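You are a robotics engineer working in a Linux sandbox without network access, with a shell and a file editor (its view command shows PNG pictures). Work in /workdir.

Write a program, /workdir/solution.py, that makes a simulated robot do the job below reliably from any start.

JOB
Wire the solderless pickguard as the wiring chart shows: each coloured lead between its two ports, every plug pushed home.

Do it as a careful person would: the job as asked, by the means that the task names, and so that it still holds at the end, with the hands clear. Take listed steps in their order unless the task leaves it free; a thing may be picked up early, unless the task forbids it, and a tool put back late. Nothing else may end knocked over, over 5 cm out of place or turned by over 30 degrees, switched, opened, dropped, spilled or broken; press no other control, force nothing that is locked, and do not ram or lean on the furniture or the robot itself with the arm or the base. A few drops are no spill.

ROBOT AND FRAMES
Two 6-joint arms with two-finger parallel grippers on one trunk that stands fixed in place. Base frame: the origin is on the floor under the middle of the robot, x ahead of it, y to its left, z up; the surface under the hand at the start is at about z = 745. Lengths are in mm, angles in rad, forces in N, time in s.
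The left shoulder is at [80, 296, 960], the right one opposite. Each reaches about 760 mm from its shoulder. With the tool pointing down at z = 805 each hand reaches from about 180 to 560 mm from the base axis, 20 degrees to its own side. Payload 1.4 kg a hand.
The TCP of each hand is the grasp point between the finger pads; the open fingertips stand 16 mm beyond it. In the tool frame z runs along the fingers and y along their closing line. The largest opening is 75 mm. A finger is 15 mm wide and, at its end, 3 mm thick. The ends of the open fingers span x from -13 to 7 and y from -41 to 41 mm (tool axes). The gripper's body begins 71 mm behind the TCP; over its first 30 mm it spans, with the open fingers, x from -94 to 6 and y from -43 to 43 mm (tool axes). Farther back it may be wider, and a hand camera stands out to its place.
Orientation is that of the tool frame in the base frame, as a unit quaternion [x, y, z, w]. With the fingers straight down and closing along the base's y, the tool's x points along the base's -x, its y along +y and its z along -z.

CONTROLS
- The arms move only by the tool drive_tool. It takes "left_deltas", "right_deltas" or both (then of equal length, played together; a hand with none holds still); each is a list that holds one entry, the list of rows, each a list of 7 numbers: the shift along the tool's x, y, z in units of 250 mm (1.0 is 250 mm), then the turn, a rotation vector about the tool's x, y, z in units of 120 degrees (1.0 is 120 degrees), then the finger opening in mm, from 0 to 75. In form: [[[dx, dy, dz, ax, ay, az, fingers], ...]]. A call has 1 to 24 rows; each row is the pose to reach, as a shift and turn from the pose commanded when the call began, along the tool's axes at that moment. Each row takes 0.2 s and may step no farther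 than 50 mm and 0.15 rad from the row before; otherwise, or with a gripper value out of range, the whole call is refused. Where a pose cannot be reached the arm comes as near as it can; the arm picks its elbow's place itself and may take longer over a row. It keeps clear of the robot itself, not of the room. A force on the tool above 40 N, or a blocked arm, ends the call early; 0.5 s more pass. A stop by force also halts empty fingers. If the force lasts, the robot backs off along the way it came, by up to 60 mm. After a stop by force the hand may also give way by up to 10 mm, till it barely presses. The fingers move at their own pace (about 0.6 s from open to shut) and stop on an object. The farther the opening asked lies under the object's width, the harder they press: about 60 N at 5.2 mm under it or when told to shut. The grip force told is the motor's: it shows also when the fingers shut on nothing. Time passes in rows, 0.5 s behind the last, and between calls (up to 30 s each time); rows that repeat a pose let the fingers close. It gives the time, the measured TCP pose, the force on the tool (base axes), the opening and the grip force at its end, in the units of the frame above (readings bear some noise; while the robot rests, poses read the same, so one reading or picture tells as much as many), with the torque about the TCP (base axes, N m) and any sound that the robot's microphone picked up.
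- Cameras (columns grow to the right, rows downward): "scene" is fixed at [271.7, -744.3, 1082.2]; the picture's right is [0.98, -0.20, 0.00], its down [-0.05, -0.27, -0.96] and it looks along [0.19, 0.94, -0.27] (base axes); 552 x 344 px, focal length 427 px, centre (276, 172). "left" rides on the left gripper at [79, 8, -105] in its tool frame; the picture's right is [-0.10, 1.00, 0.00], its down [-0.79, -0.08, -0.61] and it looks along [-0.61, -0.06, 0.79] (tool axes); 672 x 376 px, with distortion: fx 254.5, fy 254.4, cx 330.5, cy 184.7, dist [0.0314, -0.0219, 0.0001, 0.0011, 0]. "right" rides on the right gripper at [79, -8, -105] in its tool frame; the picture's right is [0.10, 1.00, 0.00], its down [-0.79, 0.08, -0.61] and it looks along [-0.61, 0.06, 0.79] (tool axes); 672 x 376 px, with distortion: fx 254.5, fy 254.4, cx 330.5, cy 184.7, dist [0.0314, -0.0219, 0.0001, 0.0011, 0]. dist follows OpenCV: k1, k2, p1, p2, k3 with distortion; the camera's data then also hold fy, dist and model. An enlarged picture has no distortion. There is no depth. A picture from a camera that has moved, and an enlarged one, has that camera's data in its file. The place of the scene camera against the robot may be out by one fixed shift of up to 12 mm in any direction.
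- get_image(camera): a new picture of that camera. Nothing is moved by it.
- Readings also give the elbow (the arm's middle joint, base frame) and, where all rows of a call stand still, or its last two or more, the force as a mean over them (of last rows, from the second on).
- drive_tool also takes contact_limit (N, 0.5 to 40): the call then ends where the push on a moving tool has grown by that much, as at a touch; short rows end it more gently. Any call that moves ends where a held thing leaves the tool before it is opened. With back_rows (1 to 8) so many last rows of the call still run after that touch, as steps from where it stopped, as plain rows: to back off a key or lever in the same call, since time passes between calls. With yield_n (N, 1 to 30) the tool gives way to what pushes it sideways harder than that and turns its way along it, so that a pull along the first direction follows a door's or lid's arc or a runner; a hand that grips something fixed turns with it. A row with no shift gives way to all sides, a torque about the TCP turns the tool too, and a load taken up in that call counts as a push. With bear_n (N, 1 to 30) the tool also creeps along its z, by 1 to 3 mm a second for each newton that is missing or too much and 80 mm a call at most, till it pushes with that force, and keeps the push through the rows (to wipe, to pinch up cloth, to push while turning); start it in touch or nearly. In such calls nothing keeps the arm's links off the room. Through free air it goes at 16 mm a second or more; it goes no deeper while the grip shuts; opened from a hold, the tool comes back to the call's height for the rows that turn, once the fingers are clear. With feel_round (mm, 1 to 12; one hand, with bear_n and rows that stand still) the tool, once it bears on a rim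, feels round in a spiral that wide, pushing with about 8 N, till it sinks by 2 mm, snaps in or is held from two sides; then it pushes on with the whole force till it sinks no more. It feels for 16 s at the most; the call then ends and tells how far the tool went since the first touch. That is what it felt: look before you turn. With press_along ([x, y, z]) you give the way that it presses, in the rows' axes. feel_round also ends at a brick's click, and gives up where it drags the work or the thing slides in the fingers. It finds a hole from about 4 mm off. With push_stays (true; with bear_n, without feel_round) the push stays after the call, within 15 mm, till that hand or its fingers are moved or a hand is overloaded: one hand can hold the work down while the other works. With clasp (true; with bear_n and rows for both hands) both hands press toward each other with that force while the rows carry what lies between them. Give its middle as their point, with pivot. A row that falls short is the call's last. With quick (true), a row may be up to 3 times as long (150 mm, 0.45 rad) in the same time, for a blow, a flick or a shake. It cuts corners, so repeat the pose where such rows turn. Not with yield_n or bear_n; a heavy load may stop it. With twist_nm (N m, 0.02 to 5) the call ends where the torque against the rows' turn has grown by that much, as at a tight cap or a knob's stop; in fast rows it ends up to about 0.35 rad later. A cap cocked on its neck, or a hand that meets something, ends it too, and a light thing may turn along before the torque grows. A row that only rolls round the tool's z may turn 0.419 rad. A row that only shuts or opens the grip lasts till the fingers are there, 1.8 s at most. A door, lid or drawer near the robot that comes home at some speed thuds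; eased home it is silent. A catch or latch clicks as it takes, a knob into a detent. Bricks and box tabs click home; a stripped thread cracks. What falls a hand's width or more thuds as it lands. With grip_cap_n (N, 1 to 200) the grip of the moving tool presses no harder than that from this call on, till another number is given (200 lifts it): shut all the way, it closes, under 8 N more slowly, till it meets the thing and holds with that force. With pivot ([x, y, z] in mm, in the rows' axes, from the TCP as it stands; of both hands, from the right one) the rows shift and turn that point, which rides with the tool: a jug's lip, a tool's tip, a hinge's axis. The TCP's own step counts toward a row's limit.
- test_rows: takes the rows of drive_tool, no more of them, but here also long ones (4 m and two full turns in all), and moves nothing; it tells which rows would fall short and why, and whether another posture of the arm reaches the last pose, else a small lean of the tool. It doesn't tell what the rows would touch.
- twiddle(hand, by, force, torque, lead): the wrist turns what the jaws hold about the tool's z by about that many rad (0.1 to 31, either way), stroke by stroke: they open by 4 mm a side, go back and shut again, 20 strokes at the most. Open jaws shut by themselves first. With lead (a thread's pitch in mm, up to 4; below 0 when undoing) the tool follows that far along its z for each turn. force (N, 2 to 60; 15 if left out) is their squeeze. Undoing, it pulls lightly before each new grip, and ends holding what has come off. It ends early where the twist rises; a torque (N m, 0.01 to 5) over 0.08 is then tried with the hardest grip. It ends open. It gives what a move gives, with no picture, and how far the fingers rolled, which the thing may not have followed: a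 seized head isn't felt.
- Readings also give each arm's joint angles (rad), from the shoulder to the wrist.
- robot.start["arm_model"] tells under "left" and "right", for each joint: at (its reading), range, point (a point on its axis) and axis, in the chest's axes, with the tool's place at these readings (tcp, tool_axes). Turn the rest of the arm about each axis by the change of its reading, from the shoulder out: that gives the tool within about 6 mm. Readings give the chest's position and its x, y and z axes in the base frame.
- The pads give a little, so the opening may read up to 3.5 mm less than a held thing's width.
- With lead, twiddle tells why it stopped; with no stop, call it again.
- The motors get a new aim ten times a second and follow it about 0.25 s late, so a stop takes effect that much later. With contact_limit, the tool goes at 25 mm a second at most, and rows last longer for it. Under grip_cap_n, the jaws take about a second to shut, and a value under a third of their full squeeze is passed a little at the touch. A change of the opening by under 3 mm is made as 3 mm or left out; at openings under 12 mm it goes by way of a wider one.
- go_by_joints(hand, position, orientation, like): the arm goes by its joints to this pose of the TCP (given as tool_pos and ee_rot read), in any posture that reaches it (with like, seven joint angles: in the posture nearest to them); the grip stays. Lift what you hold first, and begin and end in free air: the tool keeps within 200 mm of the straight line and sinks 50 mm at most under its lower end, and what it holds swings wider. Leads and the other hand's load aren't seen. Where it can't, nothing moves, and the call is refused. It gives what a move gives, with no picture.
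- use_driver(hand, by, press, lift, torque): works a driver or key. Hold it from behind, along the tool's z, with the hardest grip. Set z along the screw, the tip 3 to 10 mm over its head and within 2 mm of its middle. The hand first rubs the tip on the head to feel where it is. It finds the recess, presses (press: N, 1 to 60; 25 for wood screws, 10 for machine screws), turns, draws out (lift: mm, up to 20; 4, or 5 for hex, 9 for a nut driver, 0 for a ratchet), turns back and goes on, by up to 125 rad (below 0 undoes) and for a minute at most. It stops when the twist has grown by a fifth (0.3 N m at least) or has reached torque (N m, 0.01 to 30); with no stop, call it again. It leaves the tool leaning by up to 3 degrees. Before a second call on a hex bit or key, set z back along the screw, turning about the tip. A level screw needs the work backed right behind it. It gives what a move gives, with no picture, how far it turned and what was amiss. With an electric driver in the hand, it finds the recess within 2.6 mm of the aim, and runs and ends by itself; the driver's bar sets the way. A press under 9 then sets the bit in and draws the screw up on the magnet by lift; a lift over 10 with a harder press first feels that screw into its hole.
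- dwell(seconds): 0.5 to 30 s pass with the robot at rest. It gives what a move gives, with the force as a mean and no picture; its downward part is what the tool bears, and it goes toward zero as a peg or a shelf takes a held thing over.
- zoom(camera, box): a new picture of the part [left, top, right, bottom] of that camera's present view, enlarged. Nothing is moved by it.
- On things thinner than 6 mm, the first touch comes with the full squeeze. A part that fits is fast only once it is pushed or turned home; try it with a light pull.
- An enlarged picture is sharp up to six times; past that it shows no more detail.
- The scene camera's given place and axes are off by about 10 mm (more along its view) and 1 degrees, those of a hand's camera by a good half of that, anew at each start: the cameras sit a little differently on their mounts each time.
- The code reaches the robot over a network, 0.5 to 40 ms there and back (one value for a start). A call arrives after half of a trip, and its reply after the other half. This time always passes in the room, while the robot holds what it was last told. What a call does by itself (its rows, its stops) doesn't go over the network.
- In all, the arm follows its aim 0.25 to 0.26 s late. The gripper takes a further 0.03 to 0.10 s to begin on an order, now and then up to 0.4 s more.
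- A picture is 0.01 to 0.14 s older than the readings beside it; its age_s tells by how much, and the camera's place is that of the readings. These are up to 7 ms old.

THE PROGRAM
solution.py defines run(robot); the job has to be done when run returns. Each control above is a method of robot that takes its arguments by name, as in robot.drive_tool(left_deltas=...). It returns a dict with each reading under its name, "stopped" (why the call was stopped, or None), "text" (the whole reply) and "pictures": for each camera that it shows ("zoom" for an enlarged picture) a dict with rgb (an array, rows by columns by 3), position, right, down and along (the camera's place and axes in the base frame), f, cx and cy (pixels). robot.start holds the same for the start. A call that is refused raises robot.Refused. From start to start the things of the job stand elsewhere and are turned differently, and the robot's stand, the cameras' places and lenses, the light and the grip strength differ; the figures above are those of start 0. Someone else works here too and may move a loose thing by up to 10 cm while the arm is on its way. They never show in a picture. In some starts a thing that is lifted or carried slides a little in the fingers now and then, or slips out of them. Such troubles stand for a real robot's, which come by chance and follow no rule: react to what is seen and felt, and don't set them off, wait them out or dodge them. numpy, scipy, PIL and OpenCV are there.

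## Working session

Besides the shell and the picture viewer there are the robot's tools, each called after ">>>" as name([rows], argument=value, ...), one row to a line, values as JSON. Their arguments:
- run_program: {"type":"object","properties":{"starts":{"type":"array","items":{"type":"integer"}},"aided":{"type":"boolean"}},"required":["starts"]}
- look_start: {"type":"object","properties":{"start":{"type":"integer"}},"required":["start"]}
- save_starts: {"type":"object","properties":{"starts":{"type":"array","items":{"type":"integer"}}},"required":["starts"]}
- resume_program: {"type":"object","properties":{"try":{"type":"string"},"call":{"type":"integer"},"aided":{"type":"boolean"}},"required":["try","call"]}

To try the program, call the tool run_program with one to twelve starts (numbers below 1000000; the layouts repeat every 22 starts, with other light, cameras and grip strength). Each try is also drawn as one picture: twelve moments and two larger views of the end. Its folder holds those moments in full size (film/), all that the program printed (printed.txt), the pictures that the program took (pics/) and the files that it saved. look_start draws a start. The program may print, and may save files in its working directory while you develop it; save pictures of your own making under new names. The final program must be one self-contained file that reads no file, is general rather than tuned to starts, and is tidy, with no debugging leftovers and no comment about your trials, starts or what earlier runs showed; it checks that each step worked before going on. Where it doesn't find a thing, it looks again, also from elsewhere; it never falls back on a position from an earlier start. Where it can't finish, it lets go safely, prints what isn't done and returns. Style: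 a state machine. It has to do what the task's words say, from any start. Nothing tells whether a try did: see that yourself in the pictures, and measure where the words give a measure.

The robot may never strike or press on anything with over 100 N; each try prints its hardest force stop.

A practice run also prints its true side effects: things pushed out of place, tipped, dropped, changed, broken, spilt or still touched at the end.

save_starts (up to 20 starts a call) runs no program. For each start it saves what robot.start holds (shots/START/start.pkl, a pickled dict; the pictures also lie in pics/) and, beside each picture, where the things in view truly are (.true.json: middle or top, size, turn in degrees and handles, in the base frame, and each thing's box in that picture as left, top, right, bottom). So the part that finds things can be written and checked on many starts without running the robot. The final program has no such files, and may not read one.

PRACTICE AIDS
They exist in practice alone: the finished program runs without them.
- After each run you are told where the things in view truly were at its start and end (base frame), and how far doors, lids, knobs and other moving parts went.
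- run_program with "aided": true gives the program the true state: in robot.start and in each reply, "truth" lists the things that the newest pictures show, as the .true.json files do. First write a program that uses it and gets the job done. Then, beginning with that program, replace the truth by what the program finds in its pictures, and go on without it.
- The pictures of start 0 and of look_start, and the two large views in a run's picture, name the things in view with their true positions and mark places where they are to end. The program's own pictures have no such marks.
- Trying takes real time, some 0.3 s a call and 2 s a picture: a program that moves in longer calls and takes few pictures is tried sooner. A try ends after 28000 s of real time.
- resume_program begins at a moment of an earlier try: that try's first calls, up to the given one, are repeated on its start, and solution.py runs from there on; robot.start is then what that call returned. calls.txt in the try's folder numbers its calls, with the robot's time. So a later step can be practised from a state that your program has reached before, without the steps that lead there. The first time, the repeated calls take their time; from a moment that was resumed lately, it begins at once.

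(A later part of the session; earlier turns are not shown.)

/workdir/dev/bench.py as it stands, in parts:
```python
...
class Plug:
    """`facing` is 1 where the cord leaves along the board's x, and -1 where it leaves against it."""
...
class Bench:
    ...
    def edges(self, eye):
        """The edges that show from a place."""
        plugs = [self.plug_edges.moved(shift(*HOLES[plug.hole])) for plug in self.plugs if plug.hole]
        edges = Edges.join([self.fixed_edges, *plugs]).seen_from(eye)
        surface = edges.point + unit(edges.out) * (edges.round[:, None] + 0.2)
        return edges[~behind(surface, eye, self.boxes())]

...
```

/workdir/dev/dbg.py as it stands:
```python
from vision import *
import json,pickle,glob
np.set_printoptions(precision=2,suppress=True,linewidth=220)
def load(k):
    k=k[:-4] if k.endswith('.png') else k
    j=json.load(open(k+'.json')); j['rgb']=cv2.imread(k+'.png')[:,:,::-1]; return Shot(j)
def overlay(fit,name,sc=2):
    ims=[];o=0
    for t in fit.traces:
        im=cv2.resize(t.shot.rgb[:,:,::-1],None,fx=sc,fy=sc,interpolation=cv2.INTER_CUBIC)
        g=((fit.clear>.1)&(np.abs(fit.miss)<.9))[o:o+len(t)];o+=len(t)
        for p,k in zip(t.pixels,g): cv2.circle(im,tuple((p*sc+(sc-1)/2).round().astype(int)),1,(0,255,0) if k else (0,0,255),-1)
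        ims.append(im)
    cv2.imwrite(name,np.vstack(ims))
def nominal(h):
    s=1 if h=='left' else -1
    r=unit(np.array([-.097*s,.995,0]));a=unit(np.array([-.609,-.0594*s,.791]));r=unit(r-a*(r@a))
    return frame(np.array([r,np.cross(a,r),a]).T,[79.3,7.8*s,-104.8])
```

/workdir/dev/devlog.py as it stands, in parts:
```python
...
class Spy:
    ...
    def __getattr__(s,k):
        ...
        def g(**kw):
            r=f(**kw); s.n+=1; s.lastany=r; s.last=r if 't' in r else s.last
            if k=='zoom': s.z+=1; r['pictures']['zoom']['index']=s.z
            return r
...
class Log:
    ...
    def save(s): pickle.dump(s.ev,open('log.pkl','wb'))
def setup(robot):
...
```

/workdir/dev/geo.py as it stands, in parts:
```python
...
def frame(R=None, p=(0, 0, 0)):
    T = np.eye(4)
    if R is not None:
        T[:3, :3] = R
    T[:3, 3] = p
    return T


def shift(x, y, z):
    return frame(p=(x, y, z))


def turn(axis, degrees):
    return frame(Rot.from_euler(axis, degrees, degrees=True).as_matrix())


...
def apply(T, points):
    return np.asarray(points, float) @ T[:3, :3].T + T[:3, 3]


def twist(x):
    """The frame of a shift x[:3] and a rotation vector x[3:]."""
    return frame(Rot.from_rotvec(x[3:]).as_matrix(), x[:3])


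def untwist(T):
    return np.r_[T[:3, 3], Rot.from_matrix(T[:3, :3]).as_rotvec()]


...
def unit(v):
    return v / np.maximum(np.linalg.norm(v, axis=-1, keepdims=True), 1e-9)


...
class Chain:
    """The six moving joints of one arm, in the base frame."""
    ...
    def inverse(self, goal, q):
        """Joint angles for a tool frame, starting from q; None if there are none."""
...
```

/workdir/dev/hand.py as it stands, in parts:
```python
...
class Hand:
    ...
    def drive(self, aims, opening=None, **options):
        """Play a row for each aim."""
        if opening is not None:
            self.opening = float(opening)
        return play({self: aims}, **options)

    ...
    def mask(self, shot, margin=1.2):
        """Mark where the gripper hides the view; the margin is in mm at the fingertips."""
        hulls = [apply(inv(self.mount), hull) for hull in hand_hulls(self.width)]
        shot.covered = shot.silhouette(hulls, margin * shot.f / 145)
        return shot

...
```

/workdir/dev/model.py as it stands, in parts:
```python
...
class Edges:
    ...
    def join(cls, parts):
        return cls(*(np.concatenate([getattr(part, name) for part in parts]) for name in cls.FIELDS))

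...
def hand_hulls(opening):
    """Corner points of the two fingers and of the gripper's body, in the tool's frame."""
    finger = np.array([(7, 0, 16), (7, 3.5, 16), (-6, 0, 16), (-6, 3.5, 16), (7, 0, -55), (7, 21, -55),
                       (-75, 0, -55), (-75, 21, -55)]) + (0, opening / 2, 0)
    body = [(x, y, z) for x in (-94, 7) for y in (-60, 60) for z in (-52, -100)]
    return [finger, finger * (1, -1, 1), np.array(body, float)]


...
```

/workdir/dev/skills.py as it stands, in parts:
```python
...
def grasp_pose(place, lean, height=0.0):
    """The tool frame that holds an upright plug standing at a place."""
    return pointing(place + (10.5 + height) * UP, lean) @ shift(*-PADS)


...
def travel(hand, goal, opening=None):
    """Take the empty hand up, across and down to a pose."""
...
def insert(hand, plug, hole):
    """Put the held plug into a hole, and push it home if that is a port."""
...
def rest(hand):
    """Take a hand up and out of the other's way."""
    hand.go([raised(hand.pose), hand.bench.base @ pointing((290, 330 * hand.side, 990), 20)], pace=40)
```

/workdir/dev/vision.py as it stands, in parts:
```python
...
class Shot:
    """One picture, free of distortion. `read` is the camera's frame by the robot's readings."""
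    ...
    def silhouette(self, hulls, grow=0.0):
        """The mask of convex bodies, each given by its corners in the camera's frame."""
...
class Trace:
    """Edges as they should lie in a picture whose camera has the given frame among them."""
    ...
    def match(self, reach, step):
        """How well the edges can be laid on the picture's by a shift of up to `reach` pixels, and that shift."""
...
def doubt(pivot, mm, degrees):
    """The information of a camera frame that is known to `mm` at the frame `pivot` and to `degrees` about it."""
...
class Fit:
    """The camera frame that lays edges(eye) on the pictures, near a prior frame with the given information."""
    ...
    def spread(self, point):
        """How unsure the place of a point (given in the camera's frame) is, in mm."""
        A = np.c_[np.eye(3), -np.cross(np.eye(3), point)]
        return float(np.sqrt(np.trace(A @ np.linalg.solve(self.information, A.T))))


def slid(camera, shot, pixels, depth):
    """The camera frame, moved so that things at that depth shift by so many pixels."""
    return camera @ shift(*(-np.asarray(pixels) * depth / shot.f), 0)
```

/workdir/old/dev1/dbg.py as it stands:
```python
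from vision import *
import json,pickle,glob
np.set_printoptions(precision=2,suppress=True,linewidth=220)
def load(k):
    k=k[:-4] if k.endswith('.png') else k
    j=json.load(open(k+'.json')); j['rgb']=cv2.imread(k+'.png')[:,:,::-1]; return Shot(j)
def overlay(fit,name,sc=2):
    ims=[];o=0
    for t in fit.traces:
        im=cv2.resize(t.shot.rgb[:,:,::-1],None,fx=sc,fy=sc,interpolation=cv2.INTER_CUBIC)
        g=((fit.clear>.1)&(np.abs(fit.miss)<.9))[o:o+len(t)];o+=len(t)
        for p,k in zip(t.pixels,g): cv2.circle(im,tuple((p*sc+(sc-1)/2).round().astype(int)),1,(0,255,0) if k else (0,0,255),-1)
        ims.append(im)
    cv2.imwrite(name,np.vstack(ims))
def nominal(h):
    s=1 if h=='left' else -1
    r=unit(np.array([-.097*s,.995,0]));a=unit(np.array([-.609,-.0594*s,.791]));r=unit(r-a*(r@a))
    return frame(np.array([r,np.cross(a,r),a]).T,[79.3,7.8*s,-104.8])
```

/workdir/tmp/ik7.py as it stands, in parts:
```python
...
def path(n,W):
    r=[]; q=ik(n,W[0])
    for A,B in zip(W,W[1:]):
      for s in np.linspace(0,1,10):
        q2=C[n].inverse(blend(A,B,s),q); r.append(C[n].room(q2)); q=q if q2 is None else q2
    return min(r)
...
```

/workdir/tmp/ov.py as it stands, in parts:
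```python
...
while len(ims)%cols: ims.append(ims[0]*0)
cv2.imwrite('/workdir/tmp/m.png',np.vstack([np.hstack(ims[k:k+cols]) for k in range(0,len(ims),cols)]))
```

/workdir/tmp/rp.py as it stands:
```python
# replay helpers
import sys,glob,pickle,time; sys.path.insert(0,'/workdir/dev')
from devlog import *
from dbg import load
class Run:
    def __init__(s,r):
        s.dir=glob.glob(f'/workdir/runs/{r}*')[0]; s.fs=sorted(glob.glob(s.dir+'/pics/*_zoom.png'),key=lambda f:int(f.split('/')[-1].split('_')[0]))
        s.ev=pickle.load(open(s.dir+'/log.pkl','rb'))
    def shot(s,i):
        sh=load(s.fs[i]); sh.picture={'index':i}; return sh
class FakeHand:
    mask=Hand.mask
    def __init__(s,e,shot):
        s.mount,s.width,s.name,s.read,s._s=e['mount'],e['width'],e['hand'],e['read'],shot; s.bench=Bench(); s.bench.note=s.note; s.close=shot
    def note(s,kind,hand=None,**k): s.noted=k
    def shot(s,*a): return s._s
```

>>> run_program(starts=[0])

```text
start 0: the program ran to its end; ended at 239 s after 192 calls; force stops 0; side effects: none; picture: runs/018_start0/film.png
truly, at the start (base frame, mm): white lead middle [420.0, 326.0, 759.0]; white plug middle [340.0, 326.0, 758.0], turned 0.0 degrees; white plug middle [500.0, 326.0, 758.0], turned 180.0 degrees; yellow lead middle [420.0, 250.0, 759.0]; yellow plug middle [340.0, 250.0, 758.0], turned 0.0 degrees; yellow plug middle [500.0, 250.0, 758.0], turned 180.0 degrees; red lead middle [420.0, 364.0, 759.0]; red plug middle [340.0, 364.0, 758.0], turned 0.0 degrees; red plug middle [500.0, 364.0, 758.0], turned 180.0 degrees; blue lead middle [420.0, 288.0, 759.0]; blue plug middle [340.0, 288.0, 758.0], turned 0.0 degrees; blue plug middle [500.0, 288.0, 758.0], turned 180.0 degrees;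 green lead middle [420.0, -236.0, 759.0]; green plug middle [340.0, -236.0, 758.0], turned 0.0 degrees; green plug middle [500.0, -236.0, 758.0], turned 180.0 degrees; orange lead middle [420.0, -160.0, 759.0]
truly, at the end (base frame, mm): white lead middle [420.0, 326.0, 759.0]; white plug middle [340.0, 326.0, 758.0], turned 0.0 degrees; white plug middle [500.0, 326.0, 758.0], turned 180.0 degrees; yellow lead middle [420.0, 250.0, 759.0]; yellow plug middle [340.0, 250.0, 758.0], turned 0.0 degrees; yellow plug middle [500.0, 250.0, 758.0], turned 180.0 degrees; red lead middle [420.0, 364.0, 759.0]; red plug middle [340.0, 364.0, 758.0], turned 0.0 degrees; red plug middle [500.0, 364.0, 758.0], turned 180.0 degrees; blue lead middle [420.0, 288.0, 759.0]; blue plug middle [340.0, 288.0, 758.0], turned 0.0 degrees; blue plug middle [500.0, 288.0, 758.0], turned 180.0 degrees; green lead middle [420.0, -236.0, 759.0]; green plug middle [340.0, -236.0, 758.0], turned 0.0 degrees; green plug middle [500.0, -236.0, 758.0], turned 180.0 degrees; orange lead middle [420.0, -160.0, 759.0]
right dither true sd [0.34 0.52 0.4 ] read sd [0.45 0.61 0.37] diff sd [0.28 0.34 0.1 ] mean [4.57 0.57 4.75]
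right long true sd [0.4  0.95 0.73] read sd [0.67 0.73 0.61] diff sd [0.55 0.61 0.19] mean [4.35 0.06 4.44]
right uni true sd [0.49 0.47 0.41] read sd [0.41 0.51 0.4 ] diff sd [0.11 0.05 0.09] mean [ 3.41 -0.47  3.88]
right unibig true sd [0.55 0.47 0.85] read sd [0.61 0.53 0.75] diff sd [0.11 0.18 0.17] mean [ 3.53 -0.83  5.47]
right updown true sd [0.22 0.5  0.78] read sd [0.27 0.31 0.78] diff sd [0.23 0.25 0.13] mean [ 4.93 -0.51  5.98]
right still true sd [0.1  0.05 0.13] read sd [0.08 0.06 0.11] diff sd [0.03 0.03 0.04] mean [ 4.55 -1.26  6.06]
left dither true sd [0.79 0.59 1.11] read sd [0.58 0.65 0.82] diff sd [0.28 0.16 0.33] mean [ 2.82 -0.47  7.13]
left long true sd [0.72 0.4  0.9 ] read sd [0.65 0.5  0.68] diff sd [0.4  0.35 0.31] mean [ 3.11 -0.96  7.02]
left uni true sd [0.52 0.88 0.86] read sd [0.51 0.85 0.63] diff sd [0.15 0.1  0.32] mean [ 2.23 -1.13  5.88]
left unibig true sd [0.38 0.4  0.75] read sd [0.38 0.27 0.81] diff sd [0.14 0.25 0.2 ] mean [ 2.55 -0.72  8.78]
left updown true sd [0.69 0.52 1.27] read sd [0.52 0.75 1.11] diff sd [0.24 0.34 0.25] mean [3.33 0.14 8.61]
left still true sd [0.05 0.01 0.14] read sd [0.06 0.04 0.1 ] diff sd [0.04 0.05 0.11] mean [3.46 0.07 8.57]
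```

```bash
cd /workdir; cat > solution.py <<'E'
import sys; sys.path.insert(0,'/workdir/dev')
from devlog import *
import time
def run(robot):
    t0=time.time(); robot,bench,(L,R),log=setup(robot); print('setup',time.time()-t0)
    try:
      for h,port in ((R,'BASS'),(L,'VOLUME OUT')):
        G=grasp_pose(HOLES[port],14,70); travel(h,G,11); h.fix()
        for step,n in ((0.3,1),(1.0,1),(3.0,1),(3.0,3)):
            h.go([shift(0,0,8)@G,G],pace=4); P=[h.read[:3,3]]; t0=time.time(); s0=robot.last['t']
            for k in range(12): h.drive([shift(0,0,-step*(j+1)/n)@h.aim for j in range(n)]); P.append(h.read[:3,3])
            D=np.diff(P,axis=0); print(h.name,step,n,'step sd',D.std(0),'mean',D.mean(0),'pos sd',np.std(P,0)[:2],'real %.1f sim %.1f'%(time.time()-t0,robot.last['t']-s0))
        t0=time.time(); [h.shot() for k in range(3)]; t1=time.time(); [h.fix() for k in range(3)]; print('shot',(t1-t0)/3,'fix',(time.time()-t1)/3)
        rest(h)
    finally: log.save()
E
```

```text
(no output)
```

>>> run_program(starts=[0])

```text
start 0: the program ran to its end; ended at 123 s after 136 calls; force stops 0; side effects: none; picture: runs/019_start0/film.png
truly, at the start (base frame, mm): white lead middle [420.0, 326.0, 759.0]; white plug middle [340.0, 326.0, 758.0], turned 0.0 degrees; white plug middle [500.0, 326.0, 758.0], turned 180.0 degrees; yellow lead middle [420.0, 250.0, 759.0]; yellow plug middle [340.0, 250.0, 758.0], turned 0.0 degrees; yellow plug middle [500.0, 250.0, 758.0], turned 180.0 degrees; red lead middle [420.0, 364.0, 759.0]; red plug middle [340.0, 364.0, 758.0], turned 0.0 degrees; red plug middle [500.0, 364.0, 758.0], turned 180.0 degrees; blue lead middle [420.0, 288.0, 759.0]; blue plug middle [340.0, 288.0, 758.0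], turned 0.0 degrees; blue plug middle [500.0, 288.0, 758.0], turned 180.0 degrees; green lead middle [420.0, -236.0, 759.0]; green plug middle [340.0, -236.0, 758.0], turned 0.0 degrees; green plug middle [500.0, -236.0, 758.0], turned 180.0 degrees; orange lead middle [420.0, -160.0, 759.0]
truly, at the end (base frame, mm): white lead middle [420.0, 326.0, 759.0]; white plug middle [340.0, 326.0, 758.0], turned 0.0 degrees; white plug middle [500.0, 326.0, 758.0], turned 180.0 degrees; yellow lead middle [420.0, 250.0, 759.0]; yellow plug middle [340.0, 250.0, 758.0], turned 0.0 degrees; yellow plug middle [500.0, 250.0, 758.0], turned 180.0 degrees; red lead middle [420.0, 364.0, 759.0]; red plug middle [340.0, 364.0, 758.0], turned 0.0 degrees; red plug middle [500.0, 364.0, 758.0], turned 180.0 degrees; blue lead middle [420.0, 288.0, 759.0]; blue plug middle [340.0, 288.0, 758.0], turned 0.0 degrees; blue plug middle [500.0, 288.0, 758.0], turned 180.0 degrees; green lead middle [420.0, -236.0, 759.0]; green plug middle [340.0, -236.0, 758.0], turned 0.0 degrees; green plug middle [500.0, -236.0, 758.0], turned 180.0 degrees; orange lead middle [420.0, -160.0, 759.0]
setup 12.779703617095947
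right 0.3 1 step sd [0.48 0.18 0.39] mean [-0.18 -0.07 -0.37] pos sd [0.59 0.21] real 5.9 sim 8.7
right 1.0 1 step sd [0.31 0.55 0.46] mean [-0.05 -0.05 -1.06] pos sd [0.25 0.48] real 6.2 sim 8.7
right 3.0 1 step sd [0.51 0.46 0.56] mean [ 0.    0.08 -3.04] pos sd [0.46 0.41] real 6.3 sim 8.8
right 3.0 3 step sd [0.53 0.5  0.58] mean [-0.02  0.01 -2.97] pos sd [0.47 0.36] real 8.9 sim 13.6
shot 0.7885507742563883 fix 0.8606727123260498
left 0.3 1 step sd [0.2  0.35 0.44] mean [-0.08 -0.01 -0.28] pos sd [0.3  0.23] real 6.5 sim 8.7
left 1.0 1 step sd [0.45 0.52 0.81] mean [-0.02  0.13 -1.  ] pos sd [0.7  0.57] real 6.5 sim 8.7
left 3.0 1 step sd [0.23 0.87 0.99] mean [ 0.08  0.13 -2.94] pos sd [0.38 0.54] real 7.2 sim 8.7
left 3.0 3 step sd [0.38 0.44 0.98] mean [ 0.   -0.06 -2.95] pos sd [0.28 0.4 ] real 8.9 sim 13.6
shot 0.7915220260620117 fix 0.8111899693806967
```

```bash
cd /workdir; cat > tmp/t1.py <<'E'
from rp import *
from dbg import overlay
r=Run('017'); e=r.ev[-1]; sh=r.shot(89); h=FakeHand(e,sh); h.mask(sh)
b=Bench(); b.plugs=[Plug(*p) for p in e['plugs']]
base=inv(shift(420,45,739)); prior=base@e['read']@e['mount']
res=[]
for d in (-15,0,15):
  for roll in (-4,0,4):
    c=prior@shift(0,0,d)@turn('z',roll); tr=Trace(sh,b.edges(c[:3,3]),c); sc,px=tr.match(45,3)
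    f=Fit([sh],b.edges,prior,doubt(inv(e['mount']),12,4),(7,6,5,4,3,2,2),slid(c,sh,px,np.median(tr.edges.point[:,2])))
    print(d,roll,'%.3f'%sc,px,'%.2f'%f.share,f.count,(f.camera@inv(e['mount']))[:3,3]); res.append(f)
overlay(max(res,key=lambda f:f.good),'tmp/m.png')
print(base@e['read'])
E
python3 tmp/t1.py
```

```text
-15 -4 0.193 [-39.  12.] 0.18 645 [  50.28 -106.87  116.5 ]
-15 0 0.352 [-36.  30.] 0.73 665 [  50.01 -115.94   98.77]
-15 4 0.355 [-30.  30.] 0.54 670 [  47.56 -116.15  102.18]
0 -4 0.246 [-3. 42.] 0.13 656 [  45.1  -135.83   93.1 ]
0 0 0.296 [-42.  42.] 0.18 588 [  43.49 -107.51   95.43]
0 4 0.388 [-30.  30.] 0.41 645 [  58.33 -116.01   98.97]
15 -4 0.189 [-9. 36.] 0.17 573 [  58.54 -135.8    88.17]
15 0 0.310 [-30.  45.] 0.39 541 [  61.39 -117.25   83.46]
15 4 0.314 [-27.  36.] 0.42 619 [  60.24 -116.08   96.38]
[[  -0.91    0.04    0.41   57.6 ]
 [   0.01    1.     -0.09 -137.1 ]
 [  -0.41   -0.07   -0.91  122.4 ]
 [   0.      0.      0.      1.  ]]
```

View /workdir/tmp/m.png

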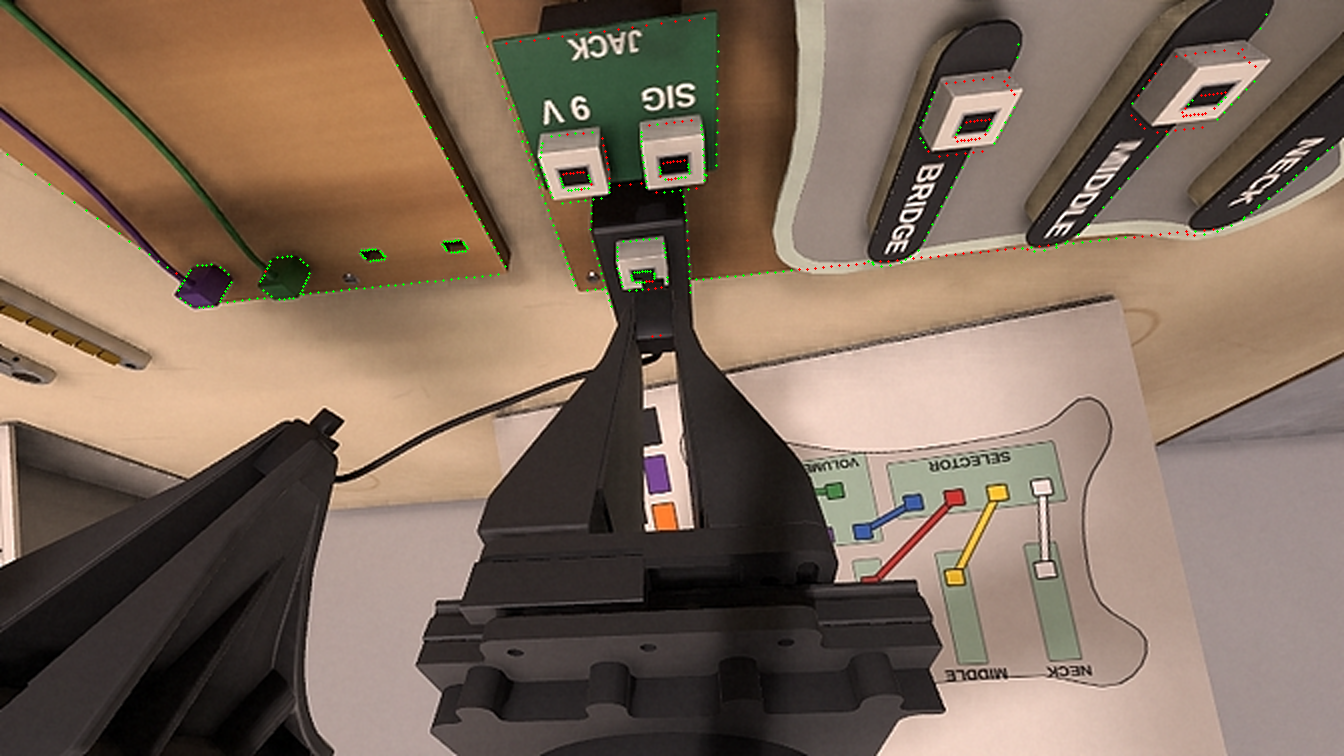

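```bash
cd /workdir; cat > tmp/t2.py <<'E'
from rp import *
st=pickle.load(open('shots/0/start.pkl','rb'))
def fwd(c,q):
    T, points, axes = np.eye(4), [], []
    for point, axis, K, a in zip(c.points, c.axes, c.cross, q - c.at):
        points.append(apply(T, point)); axes.append(T[:3, :3] @ axis)
        R = np.eye(3) + np.sin(a) * K + (1 - np.cos(a)) * K @ K
        T = T @ frame(R, point - R @ point)
    return T@c.tool,np.array(points),np.array(axes)
def basis(c,q):
    T,P,A=fwd(c,q); J=np.vstack([np.cross(A,T[:3,3]-P).T,A.T])
    masses=[((P[1]+P[2])/2,1.2,2),((P[2]+P[3])/2,1.2,3),(P[3],.5,4),(apply(T,(-44,0,-110)),1.0,6)]
    tau=np.array([sum(m*np.cross(p-P[j],(0,0,-9.81))@A[j]/1000 for p,m,n in masses if j<n) for j in range(6)])
    Rt=np.kron(np.eye(2),T[:3,:3].T)
    base=np.block([[np.eye(3),-np.cross(np.eye(3),T[:3,3]-(420,0,780))],[np.zeros((3,3)),np.eye(3)]])
    d=np.radians
    return np.hstack([Rt@J*d(1.5),Rt@J*tau*d(np.array([0,.15,.25,.7,1,1])),Rt@base*np.r_[[12]*3,d([1,1,3])],np.diag(np.r_[[4]*3,[d(1)]*3]),Rt@J*(q-c.at)*d(SC)])
for SC in (0,.5):
 for rn in ('017','012'):
  r=Run(rn); base=inv(shift(420,45,739))
  for name in ('left','right'):
    c=Chain(st['arm_model'][name],st); q=c.at; S=np.r_[[.8]*3,[np.radians(.25)]*3]
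    ev=[e for e in r.ev if e['kind'] in('fix','board') and e['hand']==name]
    data=[(e['read'],e['camera']@inv(e['mount']),e.get('prior'),e['mount']) for e in ev]
    if rn=='017' and name=='left':
        e=r.ev[-1]; T=np.eye(4); T[:3,3]=(50,-116,99); data.append((e['read'],None,None,None))
    X=[];Y=[];out=[];last=None
    for read,pose,prior,mount in data:
        q=c.inverse(read,q); B=basis(c,q)/S[:,None]
        if X:
            XX=np.vstack(X); w=np.linalg.solve(XX.T@XX+np.eye(XX.shape[1]),XX.T@np.concatenate(Y)); pred=base@read@twist(B@w*S)
            if pose is None: print('   far prediction',pred[:3,3]); break
            if np.linalg.norm(read[:3,3]-last)>40: out.append('%.1f/%.1f'%(np.linalg.norm(pred[:3,3]-pose[:3,3]),np.linalg.norm((prior@inv(mount))[:3,3]-pose[:3,3])))
        if last is None or np.linalg.norm(read[:3,3]-last)>10: X.append(B); Y.append(untwist(inv(base@read)@pose)/S); last=read[:3,3]
    print(SC,rn,name,' '.join(out))
E
python3 tmp/t2.py
```

```text
   far prediction [  64.14 -125.35  114.09]
0 017 left 1.4/6.4
0 017 right 1.8/3.2 0.7/1.7 0.7/4.8 1.5/1.6 0.9/1.2 0.9/1.0 0.4/0.6
0 012 left 
0 012 right 0.9/3.7 1.9/1.6 0.8/2.7 1.1/1.9 0.7/0.4 1.3/1.3
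   far prediction [  64.05 -125.23  114.06]
0.5 017 left 1.4/6.4
0.5 017 right 1.8/3.2 1.0/1.7 0.7/4.8 1.5/1.6 0.8/1.2 0.8/1.0 0.4/0.6
0.5 012 left 
0.5 012 right 0.9/3.7 1.8/1.6 1.0/2.7 1.2/1.9 0.5/0.4 1.3/1.3
```

```bash
cd /workdir; tail -8 runs/017*/calls.txt | cut -c1-300; cat >> tmp/t1.py <<'E'
print(base@sh.read); print(prior)
f=max(res,key=lambda f:f.good)
for k in range(3):
    f=Fit([sh],b.edges,prior,doubt(inv(e['mount']),30,8),(5,4,3,3,2,2),f.camera); print(f.share,(f.camera@inv(e['mount']))[:3,3],f.spread(apply(inv(e['mount']),(0,0,20))))
print(f.camera@inv(e['mount']))
E
python3 tmp/t1.py | tail -16
```

```text
160 176.0 s zoom
161 177.4 s drive_tool
162 177.4 s zoom
163 177.4 s zoom
164 182.8 s drive_tool
165 184.5 s drive_tool
166 184.5 s zoom
167 184.6 s zoom
 [   0.      0.      0.      1.  ]]
[[   0.13    0.46    0.88  -57.2 ]
 [   0.99   -0.03   -0.13 -120.1 ]
 [  -0.03    0.89   -0.46  184.  ]
 [   0.      0.      0.      1.  ]]
[[   0.13    0.47    0.87  -56.37]
 [   0.99   -0.02   -0.13 -118.75]
 [  -0.04    0.88   -0.47  190.01]
 [   0.      0.      0.      1.  ]]
0.8860569715142429 [  50.19 -115.98   98.72] 0.12607644748247357
0.8845577211394303 [  50.19 -115.98   98.72] 0.12605569046629692
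0.8830584707646177 [  50.19 -115.98   98.72] 0.12604807659179124
[[  -0.93    0.01    0.36   50.19]
 [   0.02    1.      0.01 -115.98]
 [  -0.36    0.01   -0.93   98.72]
 [   0.      0.      0.      1.  ]]
```

```bash
cd /workdir; cat > solution.py <<'E'
import sys; sys.path.insert(0,'/workdir/dev')
from devlog import *
def run(robot):
    print(robot.start['text'])
    st=pickle.load(open('/workdir/shots/0/start.pkl','rb')); ev=pickle.load(open('/workdir/runs/017_start0/log.pkl','rb')); e=ev[-1]
    b=Bench(); b.plugs=[Plug(*p) for p in e['plugs']]
    def look():
        sh=Shot(robot.zoom(camera='left',box=[0,0,672,376])['pictures']['zoom']); sh.covered=sh.silhouette([apply(inv(e['mount']),h) for h in hand_hulls(11)],2)
        c=shift(50,-116,98.7)@turn('y',159)@e['mount']; best=None
        for d in (0,12,-12):
            c2=c@shift(0,0,d); tr=Trace(sh,b.edges(c2[:3,3]),c2); f=Fit([sh],b.edges,c,doubt(inv(e['mount']),20,5),(7,6,5,4,3,3,2,2,2),slid(c2,sh,tr.match(45,3)[1],170))
            if best is None or f.good>best.good: best=f
        print('left at',(best.camera@inv(e['mount']))[:3,3],best.share)
    look()
    r=robot.drive_tool(right_deltas=[[[0,0,0,0,0,0,30]]*3+[[0,-.05*k,-.05*k,0,0,0,30] for k in range(1,6)]]); print(r['text']); look()
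E
```

```text
(no output)
```

>>> resume_program(try="017_start0", call=165)

```text
start 0: the program ran to its end; ended at 188 s after 3 calls; force stops 0; side effects: lm black lead b is still touched; picture: runs/020_start0/film.png
truly, at the start (base frame, mm): white lead middle [420.0, 326.0, 759.0]; white plug middle [340.0, 326.0, 758.0], turned 0.0 degrees; white plug middle [500.0, 326.0, 758.0], turned 180.0 degrees; yellow lead middle [420.0, 250.0, 759.0]; yellow plug middle [340.0, 250.0, 758.0], turned 0.0 degrees; yellow plug middle [500.0, 250.0, 758.0], turned 180.0 degrees; red lead middle [420.0, 364.0, 759.0]; red plug middle [340.0, 364.0, 758.0], turned 0.0 degrees; red plug middle [500.0, 364.0, 758.0], turned 180.0 degrees; blue lead middle [420.0, 288.0, 759.0]; blue plug middle [340.0, 288.0, 758.0], turned 0.0 degrees; blue plug middle [500.0, 288.0, 758.0], turned 180.0 degrees; green lead middle [420.0, -236.0, 759.0]; green plug middle [340.0, -236.0, 758.0], turned 0.0 degrees; green plug middle [500.0, -236.0, 758.0], turned 180.0 degrees; orange lead middle [420.0, -160.0, 759.0]
truly, at the end (base frame, mm): white lead middle [420.0, 326.0, 759.0]; white plug middle [340.0, 326.0, 758.0], turned 0.0 degrees; white plug middle [500.0, 326.0, 758.0], turned 180.0 degrees; yellow lead middle [420.0, 250.0, 759.0]; yellow plug middle [340.0, 250.0, 758.0], turned 0.0 degrees; yellow plug middle [500.0, 250.0, 758.0], turned 180.0 degrees; red lead middle [420.0, 364.0, 759.0]; red plug middle [340.0, 364.0, 758.0], turned 0.0 degrees; red plug middle [500.0, 364.0, 758.0], turned 180.0 degrees; blue lead middle [420.0, 288.0, 759.0]; blue plug middle [340.0, 288.0, 758.0], turned 0.0 degrees; blue plug middle [500.0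, 288.0, 758.0], turned 180.0 degrees; green lead middle [420.0, -236.0, 759.0]; green plug middle [340.0, -236.0, 758.0], turned 0.0 degrees; green plug middle [500.0, -236.0, 758.0], turned 180.0 degrees; orange lead middle [372.0, -87.0, 794.0]
t: 184.5
left_tool_pos: [477.8, -92.1, 861.3]
left_ee_rot: [0.012, 0.977, -0.041, 0.211]
left_wrist_force: [-1.4, 2.3, 0.5]
left_ft_torque: [-0.03, -0.03, -0.03]
left_gripper_width: 10.9
left_gripper_force: 60.0
left_joint angles: [0.77, 1.237, 0.0, 0.363, 1.169, 1.798, 0.702]
left_elbow: [253.0, 111.9, 1046.0]
right_tool_pos: [484.7, -189.8, 862.1]
right_ee_rot: [0.03, 0.956, 0.281, 0.086]
right_wrist_force: [-0.8, -0.2, 0.3]
right_ft_torque: [0.02, -0.01, -0.01]
right_gripper_width: 10.9
right_gripper_force: 60.4
right_joint angles: [0.038, 0.672, 0.0, 1.496, 0.733, 1.021, 0.169]
right_elbow: [244.0, -293.0, 1166.8]
left joints allow a turn about the tool's z of: [0.0, -1.222]
right joints allow a turn about the tool's z of: [1.92, -2.269]
chest position: [-0.0, -0.1, 960.2]
chest axes: [[1.0, 0.0, 0.0], [0.0, 1.0, 0.0], [0.0, 0.0, 1.0]]
left at [  50.18 -115.98   98.73] 0.8787425149700598
t: 187.5
left_tool_pos: [475.6, -90.6, 858.4]
left_ee_rot: [0.014, 0.978, -0.037, 0.206]
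left_wrist_force: [-0.8, -0.1, 0.6]
left_ft_torque: [-0.02, 0.01, 0.0]
left_gripper_width: 10.9
left_gripper_force: 60.1
left_joint angles: [0.771, 1.243, 0.0, 0.36, 1.18, 1.798, 0.702]
left_elbow: [254.1, 112.0, 1045.0]
right_tool_pos: [473.0, -272.8, 877.5]
right_ee_rot: [0.029, 0.956, 0.28, 0.085]
right_wrist_force: [-0.1, 0.9, -0.4]
right_ft_torque: [-0.06, -0.03, -0.03]
right_gripper_width: 29.8
right_gripper_force: 0.0
right_joint angles: [-0.152, 0.66, 0.0, 1.445, 0.92, 0.988, -0.056]
right_elbow: [240.0, -328.0, 1168.9]
right joints allow a turn about the tool's z of: [2.094, -2.094]
chest position: [-0.0, -0.1, 960.2]
chest axes: [[1.0, 0.0, 0.0], [0.0, 1.0, 0.0], [0.0, 0.0, 1.0]]
left at [  53.07 -118.82  110.17] 0.8973561430793157
```

```bash
cd /workdir; ls runs/020*/pics runs/020*/film | tail -32 | tr '\n' ' '; cat > tmp/t1.py <<'E'
from rp import *
from dbg import overlay,load
e=Run('017').ev[-1]; b=Bench(); b.plugs=[Plug(*p) for p in e['plugs']]; T=[]
for fn,z in zip(sorted(glob.glob('runs/020*/pics/*zoom.png'))[-2:],(99,110)):
    sh=load(fn); sh.covered=sh.silhouette([apply(inv(e['mount']),h) for h in hand_hulls(11)],2)
    c=shift(51,-117,z)@turn('y',159)@e['mount']; tr=Trace(sh,b.edges(c[:3,3]),c); f=Fit([sh],b.edges,c,doubt(inv(e['mount']),20,5),(7,6,5,4,3,3,2,2,2),slid(c,sh,tr.match(45,3)[1],170))
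    print(f.share); T.append(f.camera@inv(e['mount'])); print(T[-1])
D=T[1]@inv(T[0]); w=untwist(D)[3:]; print('rot',np.degrees(w)); p=np.linalg.lstsq(np.eye(3)-D[:3,:3],D[:3,3],rcond=1e-3)[0]; print('axis point (base)',p+(420,45,739),unit(w))
E
python3 tmp/t1.py
```

```text
runs/020_start0/film: 00_0s.png 01_16s.png 02_28s.png 03_48s.png 04_60s.png 05_78s.png 06_89s.png 07_110s.png 08_124s.png 09_148s.png 10_167s.png 11_188s.png  runs/020_start0/pics: 193_zoom.json 193_zoom.png 196_zoom.json 196_zoom.png 0.8787425149700598
[[  -0.93    0.01    0.36   50.18]
 [   0.02    1.      0.01 -115.98]
 [  -0.36    0.01   -0.93   98.73]
 [   0.      0.      0.      1.  ]]
0.8973561430793157
[[  -0.92    0.01    0.39   53.07]
 [   0.01    1.     -0.02 -118.82]
 [  -0.39   -0.01   -0.92  110.17]
 [   0.      0.      0.      1.  ]]
rot [-1.54 -1.6  -0.02]
axis point (base) [291.45 165.31 948.18] [-0.69 -0.72 -0.01]
```

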